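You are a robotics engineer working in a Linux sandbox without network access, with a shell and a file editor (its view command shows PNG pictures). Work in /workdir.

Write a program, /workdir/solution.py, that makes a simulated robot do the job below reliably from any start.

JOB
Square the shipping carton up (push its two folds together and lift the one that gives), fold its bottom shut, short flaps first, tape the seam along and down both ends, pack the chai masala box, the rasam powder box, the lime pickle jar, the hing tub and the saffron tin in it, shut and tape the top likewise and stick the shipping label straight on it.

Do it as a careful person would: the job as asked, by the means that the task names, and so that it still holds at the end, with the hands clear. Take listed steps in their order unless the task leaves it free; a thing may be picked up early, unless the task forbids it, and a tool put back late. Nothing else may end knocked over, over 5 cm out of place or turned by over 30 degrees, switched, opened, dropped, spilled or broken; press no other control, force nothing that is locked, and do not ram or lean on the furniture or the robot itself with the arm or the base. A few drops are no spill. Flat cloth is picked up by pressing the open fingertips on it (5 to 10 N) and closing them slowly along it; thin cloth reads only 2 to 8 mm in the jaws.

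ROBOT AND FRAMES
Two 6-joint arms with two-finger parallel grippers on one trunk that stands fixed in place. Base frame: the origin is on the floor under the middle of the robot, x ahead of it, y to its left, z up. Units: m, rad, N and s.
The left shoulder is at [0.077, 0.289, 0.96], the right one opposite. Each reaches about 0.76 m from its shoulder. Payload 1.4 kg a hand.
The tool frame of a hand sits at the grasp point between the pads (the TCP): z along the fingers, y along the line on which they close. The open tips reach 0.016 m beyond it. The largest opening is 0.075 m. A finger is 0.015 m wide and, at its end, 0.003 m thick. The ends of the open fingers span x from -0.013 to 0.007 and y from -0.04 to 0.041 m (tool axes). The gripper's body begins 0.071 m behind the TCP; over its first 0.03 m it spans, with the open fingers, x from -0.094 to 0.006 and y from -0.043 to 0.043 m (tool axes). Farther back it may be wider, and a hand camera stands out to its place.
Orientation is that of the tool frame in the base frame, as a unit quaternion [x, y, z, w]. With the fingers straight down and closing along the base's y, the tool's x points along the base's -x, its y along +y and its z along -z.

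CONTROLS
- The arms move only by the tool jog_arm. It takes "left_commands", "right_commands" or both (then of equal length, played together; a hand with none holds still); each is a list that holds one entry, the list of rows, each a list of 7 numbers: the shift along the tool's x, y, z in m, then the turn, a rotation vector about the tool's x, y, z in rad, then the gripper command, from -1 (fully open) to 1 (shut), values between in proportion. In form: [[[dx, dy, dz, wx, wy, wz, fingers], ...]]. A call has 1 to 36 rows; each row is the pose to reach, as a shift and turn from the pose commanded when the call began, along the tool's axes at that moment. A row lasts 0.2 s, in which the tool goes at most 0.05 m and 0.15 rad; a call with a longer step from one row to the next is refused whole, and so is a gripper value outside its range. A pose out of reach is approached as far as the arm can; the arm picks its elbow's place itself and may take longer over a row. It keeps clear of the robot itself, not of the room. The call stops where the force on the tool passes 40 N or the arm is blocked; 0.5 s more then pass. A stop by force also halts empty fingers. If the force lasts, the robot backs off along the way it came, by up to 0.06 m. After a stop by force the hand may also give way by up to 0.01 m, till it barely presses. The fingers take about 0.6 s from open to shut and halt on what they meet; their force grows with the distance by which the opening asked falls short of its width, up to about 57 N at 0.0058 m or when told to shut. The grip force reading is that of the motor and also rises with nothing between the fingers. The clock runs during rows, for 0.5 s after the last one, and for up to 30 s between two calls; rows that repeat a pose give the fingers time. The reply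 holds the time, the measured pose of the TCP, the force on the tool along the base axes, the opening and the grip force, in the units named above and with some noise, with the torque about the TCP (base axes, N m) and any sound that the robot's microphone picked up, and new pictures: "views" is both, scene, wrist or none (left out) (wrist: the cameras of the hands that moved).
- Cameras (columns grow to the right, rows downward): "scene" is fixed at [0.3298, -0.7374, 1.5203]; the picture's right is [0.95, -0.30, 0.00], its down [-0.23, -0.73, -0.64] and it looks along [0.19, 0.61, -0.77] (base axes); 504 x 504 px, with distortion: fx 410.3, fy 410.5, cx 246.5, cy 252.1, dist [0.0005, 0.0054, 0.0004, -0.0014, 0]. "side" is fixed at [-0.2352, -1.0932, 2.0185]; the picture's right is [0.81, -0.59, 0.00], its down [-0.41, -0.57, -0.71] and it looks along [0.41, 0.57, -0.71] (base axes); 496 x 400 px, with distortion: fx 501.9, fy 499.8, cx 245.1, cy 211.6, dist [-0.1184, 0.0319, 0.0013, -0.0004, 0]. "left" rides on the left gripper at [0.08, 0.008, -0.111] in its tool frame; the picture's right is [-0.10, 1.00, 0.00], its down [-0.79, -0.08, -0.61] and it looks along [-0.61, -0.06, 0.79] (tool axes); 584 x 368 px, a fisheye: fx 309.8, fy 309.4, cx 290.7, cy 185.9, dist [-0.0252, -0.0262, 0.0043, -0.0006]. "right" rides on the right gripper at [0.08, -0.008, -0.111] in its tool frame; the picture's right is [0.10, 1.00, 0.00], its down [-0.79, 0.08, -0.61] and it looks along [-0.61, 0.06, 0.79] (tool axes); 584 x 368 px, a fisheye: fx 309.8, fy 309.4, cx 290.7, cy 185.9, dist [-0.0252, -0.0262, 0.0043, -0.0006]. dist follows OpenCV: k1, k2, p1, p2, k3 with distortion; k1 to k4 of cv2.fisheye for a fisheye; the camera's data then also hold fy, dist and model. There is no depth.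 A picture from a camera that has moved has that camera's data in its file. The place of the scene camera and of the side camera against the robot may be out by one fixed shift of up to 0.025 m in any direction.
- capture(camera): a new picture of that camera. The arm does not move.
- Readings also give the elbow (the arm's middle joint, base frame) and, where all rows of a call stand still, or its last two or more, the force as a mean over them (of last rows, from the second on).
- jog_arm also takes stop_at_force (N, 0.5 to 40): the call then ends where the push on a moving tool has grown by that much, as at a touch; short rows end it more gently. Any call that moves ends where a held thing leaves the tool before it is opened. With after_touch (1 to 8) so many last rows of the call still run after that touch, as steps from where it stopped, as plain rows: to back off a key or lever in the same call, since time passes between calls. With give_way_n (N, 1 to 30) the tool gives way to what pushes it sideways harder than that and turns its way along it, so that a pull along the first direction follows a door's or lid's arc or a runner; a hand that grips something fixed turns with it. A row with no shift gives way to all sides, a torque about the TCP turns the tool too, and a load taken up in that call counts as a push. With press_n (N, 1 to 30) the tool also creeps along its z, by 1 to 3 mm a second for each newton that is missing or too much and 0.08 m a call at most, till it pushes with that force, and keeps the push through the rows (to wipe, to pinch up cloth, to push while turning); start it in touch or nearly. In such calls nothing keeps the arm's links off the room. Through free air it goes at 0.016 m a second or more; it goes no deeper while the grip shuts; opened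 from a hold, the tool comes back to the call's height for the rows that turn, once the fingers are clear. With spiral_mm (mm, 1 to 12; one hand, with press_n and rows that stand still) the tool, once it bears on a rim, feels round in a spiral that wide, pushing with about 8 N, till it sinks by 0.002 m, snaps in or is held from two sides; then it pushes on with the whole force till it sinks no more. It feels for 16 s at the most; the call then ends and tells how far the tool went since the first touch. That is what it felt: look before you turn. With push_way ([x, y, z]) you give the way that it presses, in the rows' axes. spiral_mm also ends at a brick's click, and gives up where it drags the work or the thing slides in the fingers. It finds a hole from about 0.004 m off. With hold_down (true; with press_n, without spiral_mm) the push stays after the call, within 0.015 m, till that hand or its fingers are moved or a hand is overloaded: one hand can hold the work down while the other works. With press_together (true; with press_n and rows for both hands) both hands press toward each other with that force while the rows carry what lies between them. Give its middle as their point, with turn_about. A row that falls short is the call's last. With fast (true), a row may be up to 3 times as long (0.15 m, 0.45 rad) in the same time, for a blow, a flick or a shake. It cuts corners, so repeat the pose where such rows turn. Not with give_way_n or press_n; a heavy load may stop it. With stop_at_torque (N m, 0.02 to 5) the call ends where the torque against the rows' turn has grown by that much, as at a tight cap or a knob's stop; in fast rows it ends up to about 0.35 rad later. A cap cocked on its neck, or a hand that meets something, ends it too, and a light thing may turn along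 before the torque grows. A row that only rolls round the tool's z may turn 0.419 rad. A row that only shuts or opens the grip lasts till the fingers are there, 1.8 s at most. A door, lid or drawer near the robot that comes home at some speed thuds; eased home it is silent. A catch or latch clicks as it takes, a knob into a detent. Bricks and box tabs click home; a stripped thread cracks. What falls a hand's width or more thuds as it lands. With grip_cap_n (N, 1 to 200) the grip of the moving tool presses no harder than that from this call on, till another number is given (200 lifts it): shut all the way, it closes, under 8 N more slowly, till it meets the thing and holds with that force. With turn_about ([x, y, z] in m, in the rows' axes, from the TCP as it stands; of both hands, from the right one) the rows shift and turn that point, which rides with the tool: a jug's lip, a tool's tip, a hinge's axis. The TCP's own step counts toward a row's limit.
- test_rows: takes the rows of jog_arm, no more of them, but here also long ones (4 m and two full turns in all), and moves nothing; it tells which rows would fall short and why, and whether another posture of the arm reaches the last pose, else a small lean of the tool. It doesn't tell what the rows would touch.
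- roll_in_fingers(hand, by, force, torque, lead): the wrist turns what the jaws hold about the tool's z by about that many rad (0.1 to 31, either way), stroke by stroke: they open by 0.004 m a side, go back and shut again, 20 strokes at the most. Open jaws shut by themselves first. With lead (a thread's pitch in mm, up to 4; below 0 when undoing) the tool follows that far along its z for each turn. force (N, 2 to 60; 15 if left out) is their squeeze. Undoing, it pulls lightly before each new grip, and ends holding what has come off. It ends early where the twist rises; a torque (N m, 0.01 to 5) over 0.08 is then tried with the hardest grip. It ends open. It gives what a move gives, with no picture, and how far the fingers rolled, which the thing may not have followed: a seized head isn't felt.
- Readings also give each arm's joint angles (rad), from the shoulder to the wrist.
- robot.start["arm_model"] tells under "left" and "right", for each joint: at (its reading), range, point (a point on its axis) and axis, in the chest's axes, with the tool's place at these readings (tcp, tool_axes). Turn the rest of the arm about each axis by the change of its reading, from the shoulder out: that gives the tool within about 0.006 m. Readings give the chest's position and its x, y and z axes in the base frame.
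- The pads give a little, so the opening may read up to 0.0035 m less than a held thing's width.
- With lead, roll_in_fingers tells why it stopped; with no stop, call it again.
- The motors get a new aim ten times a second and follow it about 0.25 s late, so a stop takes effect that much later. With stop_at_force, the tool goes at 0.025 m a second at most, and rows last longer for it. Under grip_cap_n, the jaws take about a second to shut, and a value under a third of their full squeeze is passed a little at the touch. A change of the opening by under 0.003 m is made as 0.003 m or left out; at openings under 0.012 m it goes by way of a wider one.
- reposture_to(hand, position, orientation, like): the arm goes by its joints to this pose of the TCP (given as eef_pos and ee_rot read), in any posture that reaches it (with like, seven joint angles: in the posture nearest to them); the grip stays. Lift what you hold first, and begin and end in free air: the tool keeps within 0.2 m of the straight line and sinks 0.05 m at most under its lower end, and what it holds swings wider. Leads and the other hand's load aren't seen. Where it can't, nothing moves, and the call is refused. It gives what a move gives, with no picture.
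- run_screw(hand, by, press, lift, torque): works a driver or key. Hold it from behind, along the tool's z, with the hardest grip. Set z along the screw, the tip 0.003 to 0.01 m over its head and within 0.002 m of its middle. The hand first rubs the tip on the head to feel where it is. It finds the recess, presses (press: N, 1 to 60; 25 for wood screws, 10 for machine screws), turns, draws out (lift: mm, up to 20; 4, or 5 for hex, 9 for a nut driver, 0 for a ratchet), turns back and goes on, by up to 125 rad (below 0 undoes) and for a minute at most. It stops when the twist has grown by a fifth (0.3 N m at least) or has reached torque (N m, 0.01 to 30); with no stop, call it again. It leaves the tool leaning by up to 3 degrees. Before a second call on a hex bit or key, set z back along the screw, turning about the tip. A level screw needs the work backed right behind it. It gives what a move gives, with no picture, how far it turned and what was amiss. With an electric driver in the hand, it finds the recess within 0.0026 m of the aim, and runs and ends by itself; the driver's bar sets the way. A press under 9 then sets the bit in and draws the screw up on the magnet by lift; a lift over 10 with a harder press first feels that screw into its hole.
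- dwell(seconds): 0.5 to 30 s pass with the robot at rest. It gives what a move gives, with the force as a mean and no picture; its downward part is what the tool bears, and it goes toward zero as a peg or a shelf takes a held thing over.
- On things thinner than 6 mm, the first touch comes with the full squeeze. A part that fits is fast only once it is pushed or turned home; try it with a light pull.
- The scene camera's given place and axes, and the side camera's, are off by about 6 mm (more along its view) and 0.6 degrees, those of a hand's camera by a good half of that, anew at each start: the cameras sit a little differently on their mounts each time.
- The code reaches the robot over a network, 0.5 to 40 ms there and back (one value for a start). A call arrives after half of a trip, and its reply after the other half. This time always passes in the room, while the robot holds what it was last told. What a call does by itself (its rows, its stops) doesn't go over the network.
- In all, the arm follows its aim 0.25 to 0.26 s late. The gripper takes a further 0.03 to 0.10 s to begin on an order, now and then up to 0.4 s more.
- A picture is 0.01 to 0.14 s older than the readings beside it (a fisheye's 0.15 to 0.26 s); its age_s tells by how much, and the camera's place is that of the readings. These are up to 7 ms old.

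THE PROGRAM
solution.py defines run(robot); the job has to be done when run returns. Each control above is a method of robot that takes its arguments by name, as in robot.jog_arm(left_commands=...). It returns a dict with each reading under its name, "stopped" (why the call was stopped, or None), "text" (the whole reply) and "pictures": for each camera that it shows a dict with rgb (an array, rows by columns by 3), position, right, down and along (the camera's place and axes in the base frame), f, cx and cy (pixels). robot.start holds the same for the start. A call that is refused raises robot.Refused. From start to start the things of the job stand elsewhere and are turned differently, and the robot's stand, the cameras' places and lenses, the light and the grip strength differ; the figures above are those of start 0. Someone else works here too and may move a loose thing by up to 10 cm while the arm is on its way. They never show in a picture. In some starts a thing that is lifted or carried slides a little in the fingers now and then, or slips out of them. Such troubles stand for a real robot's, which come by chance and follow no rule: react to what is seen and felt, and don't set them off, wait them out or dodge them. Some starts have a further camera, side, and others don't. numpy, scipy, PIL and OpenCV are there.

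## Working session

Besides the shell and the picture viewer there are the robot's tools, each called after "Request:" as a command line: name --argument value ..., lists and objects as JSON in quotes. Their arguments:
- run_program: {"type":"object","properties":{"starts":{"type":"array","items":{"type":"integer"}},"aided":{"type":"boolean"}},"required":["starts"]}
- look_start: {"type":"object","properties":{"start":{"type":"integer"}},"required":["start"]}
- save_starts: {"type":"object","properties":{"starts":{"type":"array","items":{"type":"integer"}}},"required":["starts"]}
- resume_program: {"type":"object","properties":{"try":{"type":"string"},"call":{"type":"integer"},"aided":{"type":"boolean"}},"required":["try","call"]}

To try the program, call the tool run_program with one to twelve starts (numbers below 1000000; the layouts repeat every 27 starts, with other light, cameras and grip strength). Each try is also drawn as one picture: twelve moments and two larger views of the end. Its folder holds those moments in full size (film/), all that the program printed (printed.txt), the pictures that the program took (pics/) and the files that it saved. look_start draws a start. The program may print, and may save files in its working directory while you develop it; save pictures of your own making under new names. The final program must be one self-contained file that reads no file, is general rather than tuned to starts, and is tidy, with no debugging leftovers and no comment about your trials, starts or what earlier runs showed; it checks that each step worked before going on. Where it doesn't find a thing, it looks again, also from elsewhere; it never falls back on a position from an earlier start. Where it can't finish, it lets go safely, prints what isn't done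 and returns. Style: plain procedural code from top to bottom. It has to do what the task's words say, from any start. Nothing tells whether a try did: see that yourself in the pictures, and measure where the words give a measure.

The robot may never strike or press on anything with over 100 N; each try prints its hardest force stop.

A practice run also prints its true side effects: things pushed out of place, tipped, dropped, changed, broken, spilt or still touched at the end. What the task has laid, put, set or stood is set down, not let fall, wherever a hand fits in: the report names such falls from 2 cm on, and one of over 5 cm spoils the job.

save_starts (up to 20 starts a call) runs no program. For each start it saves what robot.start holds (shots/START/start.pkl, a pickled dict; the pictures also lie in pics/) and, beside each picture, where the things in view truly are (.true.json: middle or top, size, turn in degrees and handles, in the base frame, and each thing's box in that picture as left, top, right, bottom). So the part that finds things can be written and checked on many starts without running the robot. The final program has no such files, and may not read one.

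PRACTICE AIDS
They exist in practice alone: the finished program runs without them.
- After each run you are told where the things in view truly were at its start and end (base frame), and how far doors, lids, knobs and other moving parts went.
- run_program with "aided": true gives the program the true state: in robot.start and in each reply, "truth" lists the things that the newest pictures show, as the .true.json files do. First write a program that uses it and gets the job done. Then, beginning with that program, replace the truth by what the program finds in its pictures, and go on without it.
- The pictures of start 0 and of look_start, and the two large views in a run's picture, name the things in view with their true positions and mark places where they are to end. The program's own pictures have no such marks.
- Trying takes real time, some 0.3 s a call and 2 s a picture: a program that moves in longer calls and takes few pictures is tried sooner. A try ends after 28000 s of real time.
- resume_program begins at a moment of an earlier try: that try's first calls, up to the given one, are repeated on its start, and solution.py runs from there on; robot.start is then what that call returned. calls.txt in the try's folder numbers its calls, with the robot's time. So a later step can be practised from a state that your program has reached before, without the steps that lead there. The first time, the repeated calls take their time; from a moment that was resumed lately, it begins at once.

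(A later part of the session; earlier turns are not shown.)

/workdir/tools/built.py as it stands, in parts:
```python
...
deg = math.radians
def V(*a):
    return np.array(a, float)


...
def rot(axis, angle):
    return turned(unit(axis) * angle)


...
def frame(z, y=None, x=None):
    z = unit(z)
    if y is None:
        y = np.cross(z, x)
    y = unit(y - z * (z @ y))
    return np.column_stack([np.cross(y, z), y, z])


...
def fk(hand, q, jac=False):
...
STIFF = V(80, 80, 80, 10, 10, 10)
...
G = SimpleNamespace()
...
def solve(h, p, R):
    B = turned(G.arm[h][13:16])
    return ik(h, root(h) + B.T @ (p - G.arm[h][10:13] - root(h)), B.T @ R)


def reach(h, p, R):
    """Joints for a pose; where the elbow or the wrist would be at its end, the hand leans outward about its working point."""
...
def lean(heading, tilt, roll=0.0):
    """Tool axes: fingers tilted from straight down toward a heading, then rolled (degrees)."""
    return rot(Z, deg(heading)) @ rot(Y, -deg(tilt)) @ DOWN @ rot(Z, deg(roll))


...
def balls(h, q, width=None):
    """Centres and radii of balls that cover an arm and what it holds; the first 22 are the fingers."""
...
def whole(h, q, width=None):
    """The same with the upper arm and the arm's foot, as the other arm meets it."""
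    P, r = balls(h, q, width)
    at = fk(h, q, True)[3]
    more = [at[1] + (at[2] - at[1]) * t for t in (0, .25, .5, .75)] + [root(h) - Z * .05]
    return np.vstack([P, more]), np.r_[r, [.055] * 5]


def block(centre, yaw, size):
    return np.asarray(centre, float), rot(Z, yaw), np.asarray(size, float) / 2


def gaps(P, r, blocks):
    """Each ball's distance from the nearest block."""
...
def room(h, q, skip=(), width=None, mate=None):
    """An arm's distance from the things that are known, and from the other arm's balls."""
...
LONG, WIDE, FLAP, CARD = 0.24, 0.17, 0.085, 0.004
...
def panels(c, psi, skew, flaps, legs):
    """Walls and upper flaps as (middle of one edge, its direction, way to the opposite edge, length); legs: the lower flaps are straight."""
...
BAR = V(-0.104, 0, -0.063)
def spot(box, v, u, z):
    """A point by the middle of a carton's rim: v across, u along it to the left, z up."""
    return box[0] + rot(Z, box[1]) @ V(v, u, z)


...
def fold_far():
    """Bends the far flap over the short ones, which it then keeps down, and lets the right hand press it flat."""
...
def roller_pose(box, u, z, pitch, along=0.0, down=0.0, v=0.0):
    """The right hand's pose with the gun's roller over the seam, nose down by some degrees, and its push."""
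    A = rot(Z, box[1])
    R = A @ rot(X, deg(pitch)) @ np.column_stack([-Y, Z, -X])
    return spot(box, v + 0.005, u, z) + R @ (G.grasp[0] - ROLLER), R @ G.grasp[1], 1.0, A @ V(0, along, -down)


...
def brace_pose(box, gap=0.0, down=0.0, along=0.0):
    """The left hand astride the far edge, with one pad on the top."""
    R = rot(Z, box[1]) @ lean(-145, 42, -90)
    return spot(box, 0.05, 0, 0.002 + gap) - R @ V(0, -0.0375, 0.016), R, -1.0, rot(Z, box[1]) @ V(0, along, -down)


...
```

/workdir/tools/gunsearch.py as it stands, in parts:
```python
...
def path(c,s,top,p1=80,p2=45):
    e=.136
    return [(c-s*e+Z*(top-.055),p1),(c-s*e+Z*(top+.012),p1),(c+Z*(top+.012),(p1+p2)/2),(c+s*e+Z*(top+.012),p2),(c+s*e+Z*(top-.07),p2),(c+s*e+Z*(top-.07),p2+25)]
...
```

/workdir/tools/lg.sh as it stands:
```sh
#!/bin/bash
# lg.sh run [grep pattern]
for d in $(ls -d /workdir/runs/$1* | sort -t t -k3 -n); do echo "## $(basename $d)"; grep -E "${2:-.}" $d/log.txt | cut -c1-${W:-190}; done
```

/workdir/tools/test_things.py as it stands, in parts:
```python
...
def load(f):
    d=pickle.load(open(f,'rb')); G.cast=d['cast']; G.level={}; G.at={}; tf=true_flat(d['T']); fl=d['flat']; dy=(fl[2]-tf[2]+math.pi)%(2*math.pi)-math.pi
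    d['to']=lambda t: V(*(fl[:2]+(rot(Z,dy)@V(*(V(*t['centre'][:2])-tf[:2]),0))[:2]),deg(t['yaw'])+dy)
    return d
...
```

```bash
cd /workdir; mkdir -p bak; cp -r src bak/src_093
grep -h "leant" runs/08*/log.txt runs/09*/log.txt | cut -c1-120; python3 - <<'E'
import cv2,numpy as np
a=cv2.imread('/workdir/runs/093_start5/film/07_693s.png'); print(a.shape)
cv2.imwrite('/workdir/v/b.png',cv2.resize(a,None,fx=1.6,fy=1.6))
E
cat src/carton.py src/erect.py
```

```text
[170 317s]    >> the right wrist leant on something, up to 15 N
[171 320s]    >> the right wrist leant on something, up to 4 N
[184 343s]    >> the right wrist leant on something, up to 12 N
[151 291s]    >> the right forearm leant on something, up to 5 N
[164 315s]    >> the right wrist leant on something, up to 19 N
[142 264s]    >> the right forearm leant on something, up to 28 N
[143 266s]    >> the right forearm leant on something, up to 28 N
[292 550s]    >> the left forearm leant on something, up to 9 N
[297 559s]    >> the left forearm leant on something, up to 6 N
[302 568s]    >> the left forearm leant on something, up to 11 N
[303 571s]    >> the left forearm leant on something, up to 10 N
[308 582s]    >> the left forearm leant on something, up to 8 N
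[367 696s]    >> the left forearm leant on something, up to 5 N
[368 699s]    >> the left forearm leant on something, up to 10 N
[369 700s]    >> the left forearm leant on something, up to 7 N
[370 704s]    >> the left forearm leant on something, up to 5 N
[373 707s]    >> the left forearm leant on something, up to 4 N
[374 710s]    >> the left forearm leant on something, up to 5 N
[389 735s]    >> the left forearm leant on something, up to 10 N
[390 688s]    >> the right forearm leant on something, up to 27 N
[391 690s]    >> the right forearm leant on something, up to 26 N
(400, 640, 3)
from things import *

RIM = 0.051
SIDES = ('left', 'right', 'far', 'near')
CARDBOARD = 'card tape / table paper'
LOOKOUT = {'left': (V(0.28, 0.13, 1.04), lean(-72, 38, -70)), 'right': (V(0.22, -0.34, 1.02), lean(0, 45, -35))}


def sides(c, psi, skew=0.0):
    """For each side of a carton whose rim has its middle at c: the middle of its hinge, its outward direction and its length."""
    square, leaning = rot(Z, psi), rot(Z, psi + skew)
    return {'left': (c + square @ Y * LONG / 2 - Z * CARD, leaning @ Y, WIDE), 'right': (c - square @ Y * LONG / 2 - Z * CARD, -leaning @ Y, WIDE),
            'far': (c + leaning @ X * WIDE / 2, square @ X, LONG), 'near': (c - leaning @ X * WIDE / 2, -square @ X, LONG)}


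def panels(c, psi, skew, flaps, legs):
    """Walls and upper flaps as (middle of one edge, its direction, way to the opposite edge, length); legs: the lower flaps are straight."""
    out = {}
    for name, (hinge, n, length) in sides(c, psi, skew).items():
        a, along = deg(flaps[name]), np.cross(Z, n)
        out['wall ' + name] = (hinge, along, -Z * (2 * (hinge[2] - c[2] + RIM) + (FLAP if legs else 0.002)), length)
        out['flap ' + name] = (hinge, along, (Z * math.cos(a) - n * math.sin(a)) * FLAP, length - 0.006)
    return out


def sheets(parts):
    """The panels, with their thickness, cut into lumps that are small enough to stay convex in a fisheye's picture."""
    out = []
    for mid, along, way, length in parts.values():
        A = np.array([along * length, way, unit(np.cross(along, way)) * CARD])
        out += [mid + cuboid(a, a + 0.5, 0, 1, -0.5, 0.5) @ A for a in (-0.5, 0)]
    return out


def set_box(**news):
    """Notes what is known of the standing carton (c, psi, skew, legs, angles of the upper flaps), also as obstacles."""
    box = G.box
    for key, value in news.items():
        (box.flaps if key in SIDES else vars(box))[key] = value
    box.c = V(*box.c[:2], TABLE + (2 * RIM + FLAP if box.legs else 2 * RIM + 0.002))
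    G.blocks.pop('carton', None)
    for name, (mid, along, way, length) in panels(box.c, box.psi, box.skew, box.flaps, box.legs).items():
        G.blocks[name] = (mid + way / 2, frame(way, x=along), V(length, CARD, np.linalg.norm(way)) / 2)
    return box.c, box.psi


def look(*hands):
    """New pictures from the fixed cameras, and from these hands once they are at their lookouts."""
    away = {h: LOOKOUT[h] for h in hands if np.abs(reach(h, *LOOKOUT[h]) - G.q[h]).max() > 0.02 or G.grip[h] > -1}
    if away:
        travel(away, grip=-1.0, hold=2)
    return [snap(name) for name in (*hands, *G.watchers)]


def fit_box(cams, legs, free, guess=None, loose=1.0):
    """Fits the standing carton's place, and its skew and flaps if named in free. Returns the news, the fit's purity and its score."""
    box = G.box
    rim = TABLE + (2 * RIM + FLAP if legs else 2 * RIM + 0.002)

    def news(x):
        return {'skew': box.skew, **box.flaps, 'c': V(x[0], x[1], rim), 'psi': x[2], 'legs': legs, **dict(zip(free, x[3:]))}

    def shape(x):
        n = news(x)
        return {CARDBOARD: sheets(panels(n['c'], n['psi'], n['skew'], n, legs))}
    x = [*(guess or (*box.c[:2], box.psi)), *(box.skew if k == 'skew' else box.flaps[k] for k in free)]
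    x, pure, _ = match(cams, shape, x, [0.012 * loose, 0.012 * loose, 0.08 * loose, *(0.08 if k == 'skew' else 12 for k in free)], 0.04 * loose)
    return news(x), pure, covered(cams, shape(x))


def covered(cams, parts):
    """The share of the cardboard in and just round an outline that lies inside it."""
    inside = near = 0.0
    for w in windows(cams, parts, 0.03):
        for crop, mask in outlines(w, parts):
            reach = int(0.025 * w[2] * w[0]['f'][0] / np.linalg.norm(parts[CARDBOARD][0][0] - w[0]['p'])) | 1
            card = np.maximum(crop, 0) / w[2] ** 2
            inside, near = inside + card[mask > 0].sum(), near + card[cv2.dilate(mask, np.ones((2 * reach + 1,) * 2)) > 0].sum()
    return inside / (near + 1)


def see_box(*hands, free=(), close=()):
    """Measures the standing carton, also with hands that stay close to it; returns the middle of its rim and its turn."""
    cams = look(*hands) + [snap(h) for h in close]
    best = fit_box(cams, G.box.legs, free)
    if min(best[1:]) < 0.94:
        tries = [fit_box(cams, G.box.legs, free, (*(G.box.c[:2] + d), G.box.psi), 3.0) for d in ((0, 0), (0.06, 0), (-0.06, 0), (0, 0.06), (0, -0.06))]
        best = max([best] + tries, key=lambda e: e[1] + e[2])
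    G.box.sure = min(best[1:])
    set_box(**best[0])
    G.spy.box(cams, best, free)  # dev
    return G.box.c, G.box.psi


def lying_frame(x):
    """Middle and axes of the opened carton as it lies on a long wall, bottom flaps toward the robot; x = (x, y, turn, skew)."""
    return V(x[0], x[1], TABLE + WIDE / 2 * math.cos(x[3]) + CARD / 2), rot(Z, x[2]) @ rot(Y, -math.pi / 2)


def lying_shape(x):
    mid, A = lying_frame(x)
    return {CARDBOARD: [mid + lump @ A.T for lump in sheets(panels(Z * RIM, 0, x[3], dict.fromkeys(SIDES, 0), True))]}


def see_lying(guess):
    """Place (x, y, turn, skew) of the lying carton and how well that fits."""
    cams = look(*HANDS)
    fits = [match(cams, lying_shape, (*guess[:3], deg(skew)), (0.015, 0.015, 0.08, 0.15), 0.07) for skew in (-18, -45, -75)]
    x, pure, cover = max(((x, pure, covered(cams, lying_shape(x))) for x, pure, _ in fits), key=lambda e: e[1] + e[2])
    G.spy.lying(cams, x, pure, cover)  # dev
    return x, min(pure, cover)


def see_flat(guess):
    """Place (x, y, turn) of the flat carton, looked for near a guess and then everywhere."""
    cams = look(*HANDS)

    def shape(x):
        return {CARDBOARD: [placed(x, cuboid(a * 0.135, (a + 1) * 0.135, b * 0.1025, (b + 1) * 0.1025, 0.002, 0.012)) for a in (-1, 0) for b in (-2, -1, 0, 1)]}
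    x, pure, _ = match(cams, shape, guess, (0.015, 0.015, 0.08), 0.07)
    if min(pure, covered(cams, shape(x))) < 0.94:
        anew = find_flat(cams)
        if anew is None:
            raise Trouble('the flat carton is not to be seen')
        anew[2] += math.pi * round((guess[2] - anew[2]) / math.pi)
        x, pure, _ = match(cams, shape, anew, (0.01, 0.01, 0.05), 0.05)
    G.spy.flat(cams, x, pure, covered(cams, shape(x)))  # dev
    G.blocks['carton'] = block((*x[:2], TABLE + 0.007), x[2], (0.272, 0.41, 0.014))
    return x
from handling import *


def edge_pose(h, x, half, off, inward, along, gap=0.0, up=0.0, squeeze=0.0):
    """Shut fingertips on the table with their flat side against the left or right edge of the flat carton at x."""
    A, s = rot(Z, x[2]), SIDE[h]
    up += math.sin(deg(along)) * (0.005 if along > 0 else -0.011)
    R = A @ rot(Y, -deg(along)) @ lean(-90 * s, inward, -90 * s)
    return (*tip(placed(x, V(off, s * (half + 0.003 + gap), up)), R), 1.0, -s * squeeze * A @ Y)


def drag_plan(x, goal):
    """A way to slide the flat carton toward a goal between two fingertips: by its folds, or by its ends while it lies crosswise.

    Returns the poses as a function of the share of the way, and where the carton then lies."""
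    quarter = math.copysign(math.pi / 2, x[2]) if abs(x[2]) > deg(55) else 0.0
    half, start, end = 0.134 if quarter else 0.205, V(x[0], x[1], x[2] - quarter), V(*goal, -quarter / 2)
    leans = [V(inward, along) for inward in (12, 2, 22, -10) for along in (10, 20, 0, 30, -10, 40, -20, -30)]

    def ease(h, k, off, angles):
        return merit(h, [edge_pose(h, start + (end - start) * k, half, off, *angles, gap) for gap in (0, 0.02)], ('table', 'carton'), GOODS, 0.0)
    best = (-1, None, None)
    for off in (0, -0.05, 0.05, -0.1, 0.1):
        ends = {h: [max(leans, key=lambda a: ease(h, k, off, a)) for k in (0, 1)] for h in HANDS}
        worst = min(ease(h, k, off, a + (b - a) * k) for h, (a, b) in ends.items() for k in (0, 0.25, 0.5, 0.75, 1))
        if worst > best[0] + 0.003:
            best = (worst, off, ends)
    worst, off, ends = best
    log('   drag', x.round(3), round(worst, 3), off, ends)  # dev

    def poses(k, **kw):
        return {h: edge_pose(h, start + (end - start) * k, half, off, *(a + (b - a) * k), **kw) for h, (a, b) in ends.items()}
    return poses, end + V(0, 0, quarter)


def flat_outline(x):
    return placed(x, [(a, b, 0.02) for a in np.linspace(-0.136, 0.136, 9) for b in np.linspace(-0.205, 0.205, 13)])


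def room_for(poses, points):
    """Balls that cover the left arm in some poses, and some points."""
    return np.vstack([np.column_stack([points, np.full(len(points), 0.015)])] + [np.column_stack(balls('left', reach('left', *e[:2]), 0.0)) for e in poses])


def clear_away(zone):
    """Sets aside the goods that are in or near some balls, or in those that were cleared before."""
    G.needed = np.vstack([G.needed, zone])
    for _ in range(8):
        near = [name for name in GOODS if in_the_way(G.at[name], GOODS[name][2], 0.008)]
        if not near:
            return
        log('   in the way', near)  # dev
        if not any(park(name) for name in near + sorted(GOODS.keys() - near, key=lambda name: G.at[name][1])):
            break
    raise Trouble('the goods could not be cleared away')


def make_good(poses):
    """Two hands that slide a thing between them fall short of their poses; aims farther till they are there."""
    more = dict.fromkeys(HANDS, 0.0)
    across = unit(poses['left'][0] - poses['right'][0])
    for _ in range(3):
        short = {h: (poses[h][0] + poses[h][1] @ G.point[h] - fingertip(h)) * (1, 1, 0) for h in HANDS}
        apart = across * (across @ (short['left'] - short['right'])) / 2
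        short = {h: short[h] - SIDE[h] * apart for h in HANDS}
        log('   short of', *((short[h] * 1000).round() for h in HANDS))  # dev
        if max(map(np.linalg.norm, short.values())) < 0.006:
            return
        more = {h: np.clip(more[h] + short[h], -0.03, 0.03) for h in HANDS}
        together([{h: (poses[h][0] + more[h], *poses[h][1:]) for h in HANDS}] * 2, step=0.008)


def align(x):
    """Slides the flat carton to where it is opened; returns its place."""
    for attempt in range(6):
        x[2] = (x[2] + math.pi) % (2 * math.pi) - math.pi
        if np.abs(x[:2] - G.bench).max() < 0.015 + 0.003 * attempt and abs(x[2]) < deg(4 + attempt):
            return x
        poses, end = drag_plan(x, G.bench)
        clear_away(room_for([poses(k, gap=gap)['left'] for k, gap in ((0, 0.02), (0, 0), (0.5, 0), (1, 0))], np.vstack([flat_outline(x + (end - x) * k) for k in (0.25, 0.5, 1)])))
        travel(poses(0, gap=0.02, up=0.03), grip=1.0)
        up = 0.003 - 0.001 * attempt
        together([poses(0, gap=0.014, up=0.012)], step=0.012)
        together([poses(0, gap=0.012, up=up)], step=0.003)
        settle(*HANDS)
        together([poses(0, up=up, squeeze=squeeze) for squeeze in (0, 2, 4)], step=0.006)
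        together([poses(k, up=up, squeeze=4) for k in (0.5, 1, 1)], step=0.012, turn=0.06)
        make_good(poses(1, up=up, squeeze=4))
        together([poses(1, up=up), poses(1, gap=0.012, up=0.005), poses(1, gap=0.015, up=0.04)], step=0.012)
        G.blocks['carton'] = block((*end[:2], TABLE + 0.007), end[2], (0.272, 0.41, 0.014))
        x = see_flat(end)
    raise Trouble('the flat carton could not be slid into place')


def fold_poses(x, along):
    """Poses of both fingertips on the folds of the carton at x as a function of the walls' angle.

    tilt is that of the lower long wall, which rolls on its right corner; that corner lies at y."""
    A = rot(Z, x[2])
    first = {'left': A @ rot(Y, -deg(along)) @ lean(-90, 15, -90), 'right': A @ rot(Y, -deg(5)) @ lean(90, -8, 90)}
    last = {'left': A @ rot(Y, -deg(30)) @ lean(-90, 35, -90), 'right': A @ rot(Y, -deg(12)) @ lean(90, 27, 90)}

    def poses(angle, tilt, y, squeeze=0.0, down=0.0, gap=0.0, up=0.0):
        u, w = (V(0, math.cos(deg(a)), math.sin(deg(a))) for a in (tilt, 180 - angle + tilt))
        corner, n, k = V(0, y, 0.004), V(0, w[2], -w[1]), min(1, angle / 60)
        at = {'left': corner + LONG * u + (0.012 * w + 0.007 * n if angle > 80 else 0.003 * u - Z * 0.004),
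              'right': corner + (WIDE - 0.012 * (angle > 70) + 0.003 * (1 - k)) * w - 0.007 * k * n - Z * 0.003 * (angle == 0)}
        share, push = {'left': (angle - 45) / 40, 'right': (angle - 15) / 60}, A @ unit(at['right'] - at['left']) * squeeze
        return {h: (*tip(placed(x, at[h] + V(0, SIDE[h] * gap, up)), between((X, first[h]), (X, last[h]), np.clip(share[h], 0, 1))[1]), 1.0,
                    SIDE[h] * push - Z * down * (h == 'left')) for h in HANDS}
    return poses


def opening(x):
    """The poses for opening the carton at x that suit the left arm best, and the room that they need."""
    def some(poses):
        return [poses(*e, gap=0.015)['left'] for e in ((0, 0, -0.035), (45, 0, -0.05), (60, 0, -0.06), (75, 0, -0.07), (90, 0, -0.06), (100, 20, -0.05))]
    poses = max((fold_poses(x, along) for along in (12, 18, 24, 30, 36)), key=lambda poses: merit('left', some(poses)[:2], ('table', 'carton'), GOODS, 0.0))
    return poses, room_for(some(poses), flat_outline(x))


def crack(poses, force):
    """Pushes the two folds together and lifts the right one; returns whether it gave."""
    travel(poses(0, 0, -0.035, gap=0.015, up=0.04), grip=1.0)
    together([poses(0, 0, -0.035, gap=0.012, up=0.008)], step=0.012)
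    settle(*HANDS)
    together([poses(0, 0, -0.035, gap=0.01)], step=0.002)
    together([poses(0, 0, -0.035, 0, 3, gap=0.008)] + [poses(0, 0, -0.035, squeeze, 5) for squeeze in (0, 3, 5, 8, 8)], step=0.005)
    steps = [poses(0, 0, -0.035, squeeze, 6) for squeeze in (8, *np.linspace(10, force, 8), *np.linspace(force, 14, 4))]
    for s in steps:
        s['right'] = (s['right'][0] + Z * 0.034, *s['right'][1:3], s['right'][3] - Z)
    together(steps, step=0.006)
    apart = np.linalg.norm(fingertip('left') - fingertip('right'))
    log('   crack', force, round(apart, 3), *((fingertip(h)[2] - TABLE).round(3) for h in HANDS))  # dev
    return apart > 0.37 and fingertip('right')[2] > TABLE + 0.02


def bend_open(poses):
    """Raises the walls and bends them well past square, since they spring back."""
    together([poses(20, 0, -0.035, 12, 5), poses(30, 0, -0.04, 11, 5), poses(45, 0, -0.05, 9, 4), poses(60, 0, -0.06, 7, 4), poses(75, 0, -0.07, 4, 2)], step=0.012)
    log('   75', round(np.linalg.norm(fingertip('left') - fingertip('right')), 3), *((lag(h) * 1000).round() for h in HANDS))  # dev
    over = [(85, 5, -0.06), (100, 20, -0.05), (110, 30, -0.04), (120, 38, -0.02), (135, 50, 0), (150, 62, 0.02)]
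    together([poses(*e, 3) for e in over], step=0.012)
    log('   150', round(np.linalg.norm(fingertip('left') - fingertip('right')), 3), *((lag(h) * 1000).round() for h in HANDS))  # dev
    dwell(1)
    together([poses(*e) for e in (over[4], over[3], over[1], (90, 0, -0.06))], step=0.012)
    go({'left': [(aim('left')[0] + V(0, 0.03, 0.03), aim('left')[1])], 'right': [(aim('right')[0] + V(0, -0.11, 0.04), aim('right')[1])]})


def note_lying(x):
    G.lying = x
    G.blocks['carton'] = block((*x[:2], TABLE + WIDE / 2 * math.cos(x[3])), x[2], (0.272, LONG - WIDE * math.sin(x[3]), WIDE * math.cos(x[3]) + 0.004))


def square_up():
    """Opens the flat carton to a tube that lies on a long wall."""
    x = see_flat(G.flat)
    for attempt in range(4):
        x = align(x)
        poses, zone = opening(x)
        clear_away(zone)
        if crack(poses, 29 + 2 * attempt):
            bend_open(poses)
        else:
            together([poses(0, 0, -0.035, gap=0.01, up=0.03), poses(0, 0, -0.035, gap=0.015, up=0.06)])
        guess = V(*placed(x, V(0, 0.035, 0))[:2], x[2], deg(-18))
        note_lying(guess)
        seen, sure = see_lying(guess)
        note_lying(seen)
        if sure > 0.9 and seen[3] > deg(-35):
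            return
        x = see_flat(x)
    raise Trouble('the carton would not open')


def pinched(h):
    """Whether a hand's shut fingers hold card or paper."""
    return G.r[h + '_width'] > 0.0012 or G.r[h + '_grasp_force'] > 1.12 * G.empty[h]


def raise_poses(x, goal):
    """The right hand's poses for standing the lying carton on its top flaps: it takes the upper bottom flap and draws the far edge toward a goal."""
    pivot, high = placed(x, V(0.133, WIDE / 2 * math.sin(x[3]), 0.005)), WIDE * math.cos(x[3]) - 0.002

    def at(k, tilt, wrist, bend=None, lower=0.0, off=0.0, grip=1.0):
        A = rot(Z, x[2] * (1 - k))
        hinge = pivot + (goal - pivot) * k + A @ rot(Y, deg(tilt)) @ V(-0.183, 0, high) - Z * lower
        B, F = A @ rot(Y, deg(90 - wrist)), A @ rot(Y, deg(90 - wrist if bend is None else bend))
        return tip(hinge - F @ X * FLAP + (B @ V(0.028, 0, off) if grip > 0.65 else (B + F) @ X * 0.014), B @ rot(Z, deg(-10)) @ lean(0, 90, -90), grip)
    p, R, _ = at(0, 0, 55, 0, 0, 0.012)
    reach = [(p - rot(Z, x[2]) @ X * 0.06, R, -1.0), (p, R, -1.0)]
    pinch = [(*at(0, 0, 55, 21, 0, 0.01)[:2], 0.2), at(0, 0, 55, grip=0.7)] + [at(0, 0, 55)] * 3
    drag = [at(k, tilt, 55 - 10 * k, None, 0.004 * k) for k, tilt in ((0.1, 4), (0.3, 12), (0.5, 21), (0.75, 32), (1, 42))]
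    over = [at(1, tilt, 45 - 17 * (tilt - 42) / 48, tilt + 2, 0.008, 0, grip) for tilt, grip in ((48, 0.6), (55, 0.4), (62, 0.2), (70, 0), (80, -0.2), (88, -0.4))]
    p, R, _ = over[-1]
    return reach, pinch, drag, over + [(p + V(-0.01, 0, 0.025), R, -0.8), (p + V(-0.03, 0, 0.05), R, -0.8)]


def stand_up():
    """Stands the lying carton up, bottom flaps on top."""
    for _ in range(3):
        goal = V(max(0.335, G.table[0] + 0.012), G.work[1] - 0.055, TABLE)
        reach, pinch, drag, over = raise_poses(G.lying, goal)
        travel({'right': reach[0]}, grip=-1.0)
        go({'right': reach[1:]}, step=0.02)
        go({'right': pinch}, step=0.008)
        log('   pinch', G.r['right_width'], G.r['right_grasp_force'])  # dev
        if pinched('right'):
            go({'right': drag}, step=0.015)
            go({'right': over}, step=0.012)
            set_box(c=V(goal[0] + 0.135, goal[1] + 0.03), psi=0.0, skew=deg(-20), legs=True, left=0, right=0, far=-5, near=0)
            see_box(*HANDS, free=('skew',))
            if G.box.sure > 0.9:
                return
            for name in panels(G.box.c, 0, 0, G.box.flaps, True):
                del G.blocks[name]
        else:
            go({'right': reach[::-1]}, step=0.02)
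        x, sure = see_lying(G.lying)
        note_lying(x)
        if sure < 0.85:
            break
    raise Trouble('the carton could not be stood up')
```

View /workdir/v/b.png

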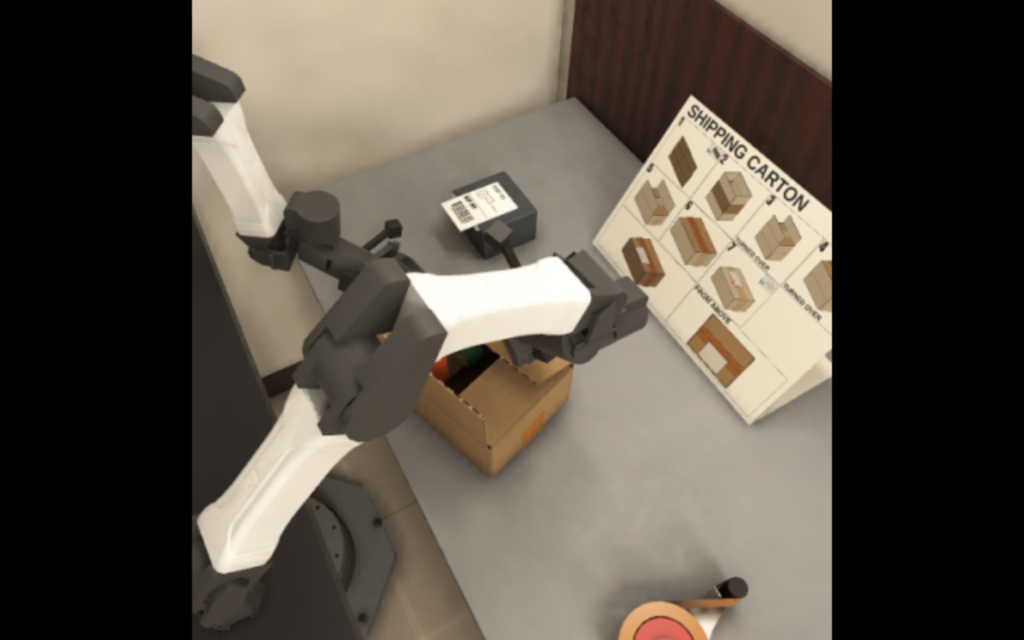

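```bash
cd /workdir; tools/lg.sh 084 | grep -v "! eased" | cut -c1-150 | tail -42; python3 - <<'E'
import sys; sys.path.insert(0,'/workdir/tools')
import pickle
from built import *
d=pickle.load(open('/workdir/runs/093_start5/ck_7.pkl','rb')); d.pop('_spy'); G.__dict__.update(d)
G.point['right']=(BAR+Z*.016)/2
def bp(box,up,u,v,tilt,l):
    R = rot(Z, box[1]) @ rot(Y, deg(l)) @ lean(90, tilt, 180)
    return spot(box, v, u, up) - R @ BAR, R
for name,box,dz,dv in (('093',(V(.428,-.147,.844),deg(13)),-.007,.004),('top0',(V(.44,-.14,.844),0),0,0),('bot0',(V(.44,-.14,.927),0),0,0)):
  for l,v in ((-2,-.024),(-7,-.024),(-7,-.018),(-10,-.015)):
    P=bp(box,-.007+dz,-.063,v+dv,42,l); q=reach('right',*P); B,r=balls('right',q,0.0); A=rot(Z,box[1]); L=(B-box[0])@A
    out=[]
    for nm,bends in (('far',range(0,45,5)),('near',(0,))):
        best=(9,)
        for b in bends:
            fl=dict(left=90,right=90,far=0,near=0); fl[nm]=b
            mid,along,way,length=panels(box[0],box[1],0,fl,False)['flap '+nm]
            g=gaps(B,r,[(mid + way / 2, frame(way, x=along), V(length, CARD, np.linalg.norm(way)) / 2)]); best=min(best,(round(g.min()*1e3),b,int(g.argmin())))
        out.append(best)
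    print(name,l,v,q.round(2),G.eased,out,'housing',(L[36]*1e3).round())
E
```

```text
[113 199s]    pinch right 0.0027 59 [ 4. -1. -2.]
[114 207s]      ~ backB=-6 rightB=25 [0.357, -0.141, 0.876] yaw -93
[116 211s]      ~ rightB=25 [0.357, -0.141, 0.876] yaw -93
[120 211s]    box [ 0.445 -0.14 ] -3 skew=1 right=23 1.00/0.98 err [2. 1.] 0 | backB=-6 rightB=25
[121 215s]      ~ backB=-6 rightB=25 [0.357, -0.141, 0.876] yaw -93
[122 218s]      ~ backB=-6 rightB=25 [0.357, -0.139, 0.876] yaw -92
[122 218s]    pinch left 0.0024 59.2 [10.  1. -2.]
[123 226s]      ~ backB=-6 leftB=24 leftW=87 rightB=25 [0.356, -0.144, 0.876] yaw -88
[124 229s]      ~ leftB=24 leftW=87 rightB=25 [0.356, -0.144, 0.876] yaw -88
[128 229s]    box [ 0.445 -0.142] 1 skew=-3 left=23 1.00/0.98 err [ 2. -0.] -1 | backB=-6 leftB=24 leftW=87 rightB=25
[129 235s]      ~ backB=-6 leftB=24 leftW=87 rightB=25 [0.356, -0.144, 0.876] yaw -88
[130 239s]      ~ backB=-6 leftB=106 rightB=95 [0.358, -0.146, 0.876] yaw -88
[130 239s]    short [ 3. -2. -6.] [ 5. -2.  6.]
[131 242s]      ~ backB=-6 leftB=106 rightB=48 [0.359, -0.145, 0.876] yaw -88
[133 244s]      ~ backB=-6 leftB=107 rightB=48 [0.359, -0.145, 0.876] yaw -88
[134 247s]      ~ backB=-6 leftB=107 rightB=98 [0.359, -0.145, 0.876] yaw -88
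[134 247s]    bar [ 5. -1. -1.]
[135 249s]      ~ backB=-6 leftB=97 rightB=101 [0.358, -0.145, 0.876] yaw -88
[135 249s]    bridge [ 4. -1. -6.]
[139 253s]    box [ 0.446 -0.143] 2 1.00/0.97 err [ 1. -1.] -1 | backB=-6 leftB=97 rightB=101
[140 257s]      ~ backB=-6 leftB=98 rightB=101 [0.358, -0.145, 0.876] yaw -88
[141 260s]      ~ backB=-4 leftB=98 rightB=102 [0.359, -0.144, 0.876] yaw -88
[141 260s]    pinch far 0.0027 59.3 [  2.  -1. -11.]
[142 263s]      ~ backB=43 leftB=98 rightB=102 [0.358, -0.144, 0.876] yaw -87
[142 263s]    far 40 [  4.   1. -13.]
[143 265s]      ~ backB=44 leftB=86 rightB=87 [0.358, -0.144, 0.876] yaw -87
[144 268s]      ~ backB=64 leftB=88 rightB=88 [0.354, -0.141, 0.876] yaw -88
[147 268s]    box [ 0.438 -0.137] 2 0.99/0.97 err [-3. -1.] 0 | backB=64 leftB=88 rightB=88
[151 272s]      ~ backB=65 leftB=88 rightB=88 [0.354, -0.141, 0.876] yaw -88
[153 277s]      ~  [0.354, -0.141, 0.876] yaw -88
[153 277s]    far shut [ 0.  0. -4.]
[158 281s]    box [ 0.44  -0.133] 1 0.99/0.97 err [-1.  2.] -1 | 
[160 288s]      ~  [0.355, -0.141, 0.876] yaw -88
[160 288s]    pinch near 0.0027 59.2 [ 1. -3. -8.]
[161 293s]      ~ frontB=40 [0.358, -0.141, 0.876] yaw -88
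[162 295s]      ~ frontB=28 [0.358, -0.14, 0.876] yaw -89
[164 302s]      ~ frontB=81 [0.358, -0.14, 0.876] yaw -89
[164 302s]    held [-13.  -4.   1.]
[165 304s]      ~ frontB=84 [0.358, -0.14, 0.876] yaw -89
[166 310s]      ~ frontB=88 [0.358, -0.14, 0.876] yaw -89
[169 310s]    box [ 0.444 -0.135] 3 0.99/0.98 err [-1. -0.] 2 | frontB=88
[169 310s] == ckpt 4 call 169 13:18:33 cpu 2
093 -2 -0.024 [0.16 0.61 1.9  0.67 0.84 1.48] 0 [(-2, 25, 36), (9,)] housing [ 26. -91. 102.]
093 -7 -0.024 [0.16 0.56 1.99 0.54 0.83 1.48] 0 [(6, 30, 36), (7, 0, 22)] housing [ 16. -91. 105.]
093 -7 -0.018 [0.16 0.58 1.96 0.55 0.83 1.48] 0 [(3, 30, 36), (9,)] housing [ 22. -91. 105.]
093 -10 -0.015 [0.16 0.56 1.99 0.48 0.83 1.48] 0 [(6, 30, 36), (9,)] housing [ 18. -91. 107.]
top0 -2 -0.024 [0.19 0.51 2.03 0.4  0.86 1.83] 0 [(9,), (9,)] housing [ 20. -78. 120.]
top0 -7 -0.024 [0.2  0.47 2.11 0.27 0.88 1.83] 0 [(9,), (3, 0, 22)] housing [  9. -78. 123.]
top0 -7 -0.018 [0.2  0.49 2.08 0.29 0.88 1.83] 0 [(9,), (9,)] housing [ 15. -78. 123.]
top0 -10 -0.015 [0.2  0.48 2.12 0.22 0.89 1.82] 0 [(9,), (8, 0, 22)] housing [ 11. -78. 125.]
bot0 -2 -0.024 [0.19 0.34 1.9  0.7  0.86 1.83] 0 [(9,), (9,)] housing [ 20. -78. 120.]
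bot0 -7 -0.024 [0.2  0.29 1.98 0.59 0.88 1.83] 0 [(9,), (3, 0, 22)] housing [  9. -78. 123.]
bot0 -7 -0.018 [0.2  0.31 1.95 0.6  0.88 1.83] 0 [(9,), (9,)] housing [ 15. -78. 123.]
bot0 -10 -0.015 [0.2  0.29 1.99 0.53 0.89 1.82] 0 [(9,), (8, 0, 22)] housing [ 11. -78. 125.]
```

```bash
cd /workdir; cat > /tmp/f1.py <<'E'
import sys; sys.path.insert(0,'/workdir/tools')
import pickle
from built import *
d=pickle.load(open('/workdir/runs/091_start5/ck_turned.pkl','rb')); d.pop('_spy'); G.__dict__.update(d)
G.point['left']=V(0,-.0375,.016)
body=[G.blocks['stand'],G.blocks['mast']]
def ease(box):
    R=[roller_pose(box,*a) for a in ((-.155,-.04,84),(-.142,.033,76),(0,.014,65),(.055,.014,54),(.116,.014,42),(.147,.022,40),(.144,-.043,40),(.156,.09,70))]
    ql,ml=solve('left',*brace_pose(box)[:2]); mate=whole('left',ql,.075); m=[];g=[];a=[]
    for P in R:
        q,mm=solve('right',*P[:2]); m.append(mm); B,r=balls('right',q,.022); g.append(gaps(B,r,body).min()); a.append(room('right',q,G.blocks,.022,mate))
    return min(m),ml,min(g),min(a),int(np.argmin(m)),ql
for z in (.927,.844):
  print('z',z)
  for psi in (40,44,48,52,56,60):
    for x,y in ((.41,-.16),(.43,-.16),(.45,-.16),(.47,-.16),(.43,-.13),(.45,-.13),(.45,-.19)):
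        e=ease((V(x,y,z),deg(psi))); print(f' {psi} {x} {y}: R {e[0]:.2f}@{e[4]} L {e[1]:.2f} body {e[2]*1e3:.0f} arms {e[3]*1e3:.0f}',end=' |' if x!=.47 and y!=-.19 else '\n')
E
python3 /tmp/f1.py
```

```text
z 0.927
 40 0.41 -0.16: R 0.44@5 L -0.29 body 8 arms 17 | 40 0.43 -0.16: R 0.48@5 L -0.46 body 22 arms 6 | 40 0.45 -0.16: R 0.52@5 L -0.64 body 35 arms 5 | 40 0.47 -0.16: R 0.57@5 L -0.82 body 49 arms 10
 40 0.43 -0.13: R 0.47@5 L -0.35 body 22 arms 11 | 40 0.45 -0.13: R 0.51@5 L -0.53 body 34 arms 2 | 40 0.45 -0.19: R 0.54@5 L -0.76 body 43 arms 13
 44 0.41 -0.16: R 0.46@5 L -0.11 body -1 arms 14 | 44 0.43 -0.16: R 0.51@5 L -0.29 body 15 arms 18 | 44 0.45 -0.16: R 0.56@5 L -0.46 body 31 arms 8 | 44 0.47 -0.16: R 0.61@5 L -0.64 body 44 arms 8
 44 0.43 -0.13: R 0.50@5 L -0.17 body 12 arms 16 | 44 0.45 -0.13: R 0.55@5 L -0.35 body 26 arms 12 | 44 0.45 -0.19: R 0.57@5 L -0.59 body 32 arms 10
 48 0.41 -0.16: R 0.48@5 L 0.31 body -11 arms 12 | 48 0.43 -0.16: R 0.54@5 L -0.11 body 6 arms 15 | 48 0.45 -0.16: R 0.59@5 L -0.29 body 22 arms 19 | 48 0.47 -0.16: R 0.64@5 L -0.46 body 37 arms 10
 48 0.43 -0.13: R 0.53@5 L 0.06 body 5 arms 12 | 48 0.45 -0.13: R 0.58@5 L -0.18 body 22 arms 17 | 48 0.45 -0.19: R 0.60@5 L -0.41 body 31 arms 14
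 52 0.41 -0.16: R 0.51@5 L 0.61 body -20 arms 12 | 52 0.43 -0.16: R 0.56@5 L 0.31 body 0 arms 12 | 52 0.45 -0.16: R 0.63@5 L -0.11 body 20 arms 15 | 52 0.47 -0.16: R 0.63@1 L -0.29 body 37 arms 20
 52 0.43 -0.13: R 0.56@5 L 0.53 body -3 arms 12 | 52 0.45 -0.13: R 0.62@5 L -0.00 body 13 arms 12 | 52 0.45 -0.19: R 0.61@1 L -0.24 body 20 arms 23
 56 0.41 -0.16: R 0.53@5 L 0.76 body -28 arms 12 | 56 0.43 -0.16: R 0.59@5 L 0.60 body -8 arms 12 | 56 0.45 -0.16: R 0.60@1 L 0.30 body 12 arms 12 | 56 0.47 -0.16: R 0.54@1 L -0.12 body 32 arms 16
 56 0.43 -0.13: R 0.60@5 L 0.68 body -8 arms 12 | 56 0.45 -0.13: R 0.66@1 L 0.52 body 12 arms 12 | 56 0.45 -0.19: R 0.53@1 L -0.07 body 18 arms 14
 60 0.41 -0.16: R 0.55@5 L 0.87 body -35 arms 12 | 60 0.43 -0.16: R 0.56@1 L 0.79 body -12 arms 12 | 60 0.45 -0.16: R 0.51@1 L 0.59 body 10 arms 12 | 60 0.47 -0.16: R 0.34@0 L 0.28 body 29 arms 12
 60 0.43 -0.13: R 0.63@1 L 0.81 body -15 arms 12 | 60 0.45 -0.13: R 0.58@1 L 0.72 body 5 arms 12 | 60 0.45 -0.19: R 0.42@1 L 0.38 body 20 arms 12
z 0.844
 40 0.41 -0.16: R 0.44@5 L -0.12 body 8 arms 13 | 40 0.43 -0.16: R 0.48@5 L -0.30 body 22 arms 16 | 40 0.45 -0.16: R 0.52@5 L -0.48 body 36 arms 3 | 40 0.47 -0.16: R 0.57@5 L -0.66 body 48 arms 3
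 40 0.43 -0.13: R 0.47@5 L -0.18 body 21 arms 4 | 40 0.45 -0.13: R 0.51@5 L -0.36 body 33 arms 1 | 40 0.45 -0.19: R 0.53@5 L -0.61 body 39 arms 3
 44 0.41 -0.16: R 0.46@5 L 0.32 body -1 arms 12 | 44 0.43 -0.16: R 0.51@5 L -0.12 body 15 arms 14 | 44 0.45 -0.16: R 0.55@5 L -0.30 body 31 arms 16 | 44 0.47 -0.16: R 0.60@5 L -0.48 body 44 arms 4
 44 0.43 -0.13: R 0.50@5 L 0.07 body 12 arms 12 | 44 0.45 -0.13: R 0.54@5 L -0.18 body 26 arms 15 | 44 0.45 -0.19: R 0.57@5 L -0.42 body 32 arms 8
 48 0.41 -0.16: R 0.48@5 L 0.62 body -11 arms 12 | 48 0.43 -0.16: R 0.53@5 L 0.32 body 6 arms 12 | 48 0.45 -0.16: R 0.59@5 L -0.12 body 22 arms 14 | 48 0.47 -0.16: R 0.64@6 L -0.30 body 37 arms 17
 48 0.43 -0.13: R 0.53@5 L 0.54 body 5 arms 12 | 48 0.45 -0.13: R 0.58@5 L -0.00 body 22 arms 12 | 48 0.45 -0.19: R 0.52@6 L -0.25 body 31 arms 20
 52 0.41 -0.16: R 0.50@5 L 0.81 body -20 arms 12 | 52 0.43 -0.16: R 0.54@6 L 0.62 body 0 arms 12 | 52 0.45 -0.16: R 0.53@6 L 0.31 body 20 arms 12 | 52 0.47 -0.16: R 0.53@6 L -0.12 body 37 arms 15
 52 0.43 -0.13: R 0.56@5 L 0.75 body -3 arms 12 | 52 0.45 -0.13: R 0.62@5 L 0.53 body 13 arms 12 | 52 0.45 -0.19: R 0.42@6 L -0.07 body 20 arms 14
 56 0.41 -0.16: R 0.47@6 L 0.93 body -28 arms 12 | 56 0.43 -0.16: R 0.44@6 L 0.81 body -8 arms 12 | 56 0.45 -0.16: R 0.43@6 L 0.61 body 12 arms 12 | 56 0.47 -0.16: R 0.43@6 L 0.29 body 32 arms 12
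 56 0.43 -0.13: R 0.55@6 L 0.90 body -8 arms 12 | 56 0.45 -0.13: R 0.54@6 L 0.75 body 12 arms 12 | 56 0.45 -0.19: R 0.33@6 L 0.40 body 18 arms 12
 60 0.41 -0.16: R 0.38@6 L 0.97 body -35 arms 12 | 60 0.43 -0.16: R 0.35@6 L 0.96 body -12 arms 12 | 60 0.45 -0.16: R 0.33@6 L 0.80 body 10 arms 12 | 60 0.47 -0.16: R 0.33@6 L 0.60 body 29 arms 12
 60 0.43 -0.13: R 0.45@6 L 0.94 body -15 arms 12 | 60 0.45 -0.13: R 0.44@6 L 0.91 body 5 arms 12 | 60 0.45 -0.19: R 0.24@6 L 0.65 body 20 arms 12
```

```bash
cd /workdir; cat > /tmp/f2.py <<'E'
exec(open('/tmp/f1.py').read().split('def ease')[0])
def bp(box,hd,tilt,u,v,roll=-90):
    R = rot(Z, box[1]) @ lean(hd, tilt, roll)
    return spot(box, v, u, 0.002) - R @ V(0, -0.0375, 0.016), R
boxes=[(V(.43,-.155,.844),deg(44)),(V(.45,-.14,.927),deg(52)),(V(.44,-.13,.844),deg(56))]
res=[]
RQ=[[balls('right',solve('right',*roller_pose(box,*a)[:2])[0],.022) for a in ((-.07,.014,72),(0,.014,65),(.055,.014,54),(.116,.014,42),(.147,.022,40),(.144,-.043,40),(.156,.09,70))] for box in boxes]
for hd in (-155,-145,-135,-125):
  for tilt in (36,42,48,54):
    for u in (0,.02,.04):
      for v in (.05,.06):
        o=[]
        for box,rq in zip(boxes,RQ):
            P=bp(box,hd,tilt,u,v); q,m=solve('left',*P); B,r=whole('left',q,.075)
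            a=min((np.linalg.norm(B[:,None]-b[0],axis=2)-r[:,None]-b[1]).min() for b in rq)
            low=gaps(B[:11],r[:11],[block(box[0]-Z*.05,box[1],(.174,.244,.1))]).min()
            p,R,J,_=fk('left',q,True); rr=R@G.point['left']; Jp=(J[:3]+np.cross(J[3:].T,rr).T)
            o.append((m,a,low,np.abs(Jp[2]*18/STIFF).max()))
        o=np.array(o); res.append((o[:,0].min(),hd,tilt,u,v,o[:,1].min()*1e3,o[:,2].min()*1e3,o[:,3].max(),o[:,0]))
for e in sorted(res,key=lambda e:-e[0]):
    if e[5]>8 and e[6]>1 or e[1:5]==(-145,42,0,.05): print(np.round(e[:8],2),e[8].round(2))
E
python3 /tmp/f2.py | head -40
```

```text
[   0.85 -135.     42.      0.04    0.06   22.94    8.71    0.26] [0.89 0.85 0.97]
[   0.8  -135.     48.      0.02    0.06   28.39    4.94    0.26] [0.8  0.86 0.89]
[   0.8  -135.     48.      0.04    0.06   23.15    4.94    0.27] [0.8  0.85 0.89]
[   0.79 -135.     42.      0.02    0.06   26.19    8.71    0.26] [0.81 0.79 0.97]
[   0.74 -135.     48.      0.      0.06   21.69    4.94    0.26] [0.74 0.83 0.9 ]
[   0.74 -145.     48.      0.04    0.05   14.62    1.37    0.29] [0.74 0.77 0.8 ]
[   0.7  -135.     36.      0.04    0.05   10.98    2.02    0.24] [0.83 0.7  1.06]
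[   0.7  -145.     48.      0.04    0.06   23.76   11.37    0.29] [0.7  0.73 0.8 ]
[   0.68 -135.     36.      0.04    0.06   20.87   12.02    0.24] [0.8  0.68 1.05]
[   0.63 -145.     54.      0.04    0.06   24.03    6.52    0.3 ] [0.63 0.67 0.7 ]
[   0.63 -135.     36.      0.02    0.05   11.06    2.02    0.24] [0.71 0.63 1.05]
[   0.61 -145.     42.      0.04    0.05   14.37    5.74    0.27] [0.65 0.61 0.9 ]
[   0.61 -135.     36.      0.02    0.06   20.93   12.02    0.24] [0.67 0.61 1.03]
[   0.6  -135.     42.      0.      0.06   21.36    8.71    0.25] [0.6  0.66 0.98]
[   0.58 -145.     42.      0.04    0.06   23.49   15.74    0.27] [0.6  0.58 0.89]
[   0.57 -145.     54.      0.02    0.06   29.34    6.52    0.3 ] [0.57 0.68 0.71]
[   0.52 -145.     48.      0.02    0.05   21.11    1.37    0.29] [0.52 0.66 0.81]
[   0.46 -135.     36.      0.      0.05   11.41    2.02    0.24] [0.46 0.46 0.98]
[   0.45 -145.     48.      0.02    0.06   28.95   11.37    0.29] [0.45 0.62 0.8 ]
[   0.45 -145.     36.      0.04    0.05   14.12    9.57    0.25] [0.54 0.45 0.9 ]
[   0.42 -145.     36.      0.04    0.06   23.22   19.57    0.26] [0.48 0.42 0.88]
[   0.4  -135.     36.      0.      0.06   21.03   12.02    0.24] [0.4  0.42 0.96]
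[   0.37 -145.     42.      0.02    0.05   20.7     5.74    0.27] [0.37 0.48 0.9 ]
[   0.28 -145.     42.      0.02    0.06   28.54   15.74    0.27] [0.28 0.43 0.89]
[   0.21 -145.     54.      0.      0.06   22.68    6.52    0.3 ] [0.21 0.55 0.71]
[  -0.   -145.     36.      0.02    0.05   20.28    9.54    0.25] [-0.    0.14  0.83]
[  -0.01 -145.     48.      0.      0.05   12.66    1.15    0.28] [-0.01  0.39  0.81]
[  -0.04 -145.     36.      0.02    0.06   28.13   18.58    0.26] [-0.04 -0.01  0.81]
[  -0.05 -145.     48.      0.      0.06   21.77    9.89    0.29] [-0.05  0.32  0.8 ]
[  -0.06 -155.     48.      0.04    0.05   12.06    4.63    0.3 ] [-0.06  0.3   0.74]
[  -0.08 -155.     54.      0.04    0.06   20.92    8.51    0.31] [-0.08  0.41  0.63]
[  -0.09 -145.     42.      0.      0.05   12.36    3.2     0.27] [-0.09 -0.04  0.84]
[  -0.1  -155.     42.      0.04    0.05   10.48    8.42    0.28] [-0.1  -0.03  0.77]
[  -0.11 -155.     48.      0.04    0.06   19.74   13.07    0.3 ] [-0.11  0.19  0.73]
[  -0.13 -145.     42.      0.      0.06   21.97   11.97    0.27] [-0.13 -0.06  0.82]
[  -0.14 -155.     42.      0.04    0.06   18.78   17.02    0.28] [-0.14 -0.06  0.74]
[  -0.15 -155.     36.      0.04    0.05    9.63   11.62    0.26] [-0.15 -0.13  0.65]
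[  -0.19 -155.     36.      0.04    0.06   18.35   20.35    0.26] [-0.19 -0.15  0.63]
[  -0.19 -145.     36.      0.      0.05   11.97    4.92    0.25] [-0.19 -0.17  0.71]
[  -0.22 -145.     36.      0.      0.06   21.59   13.72    0.25] [-0.22 -0.2   0.69]
```

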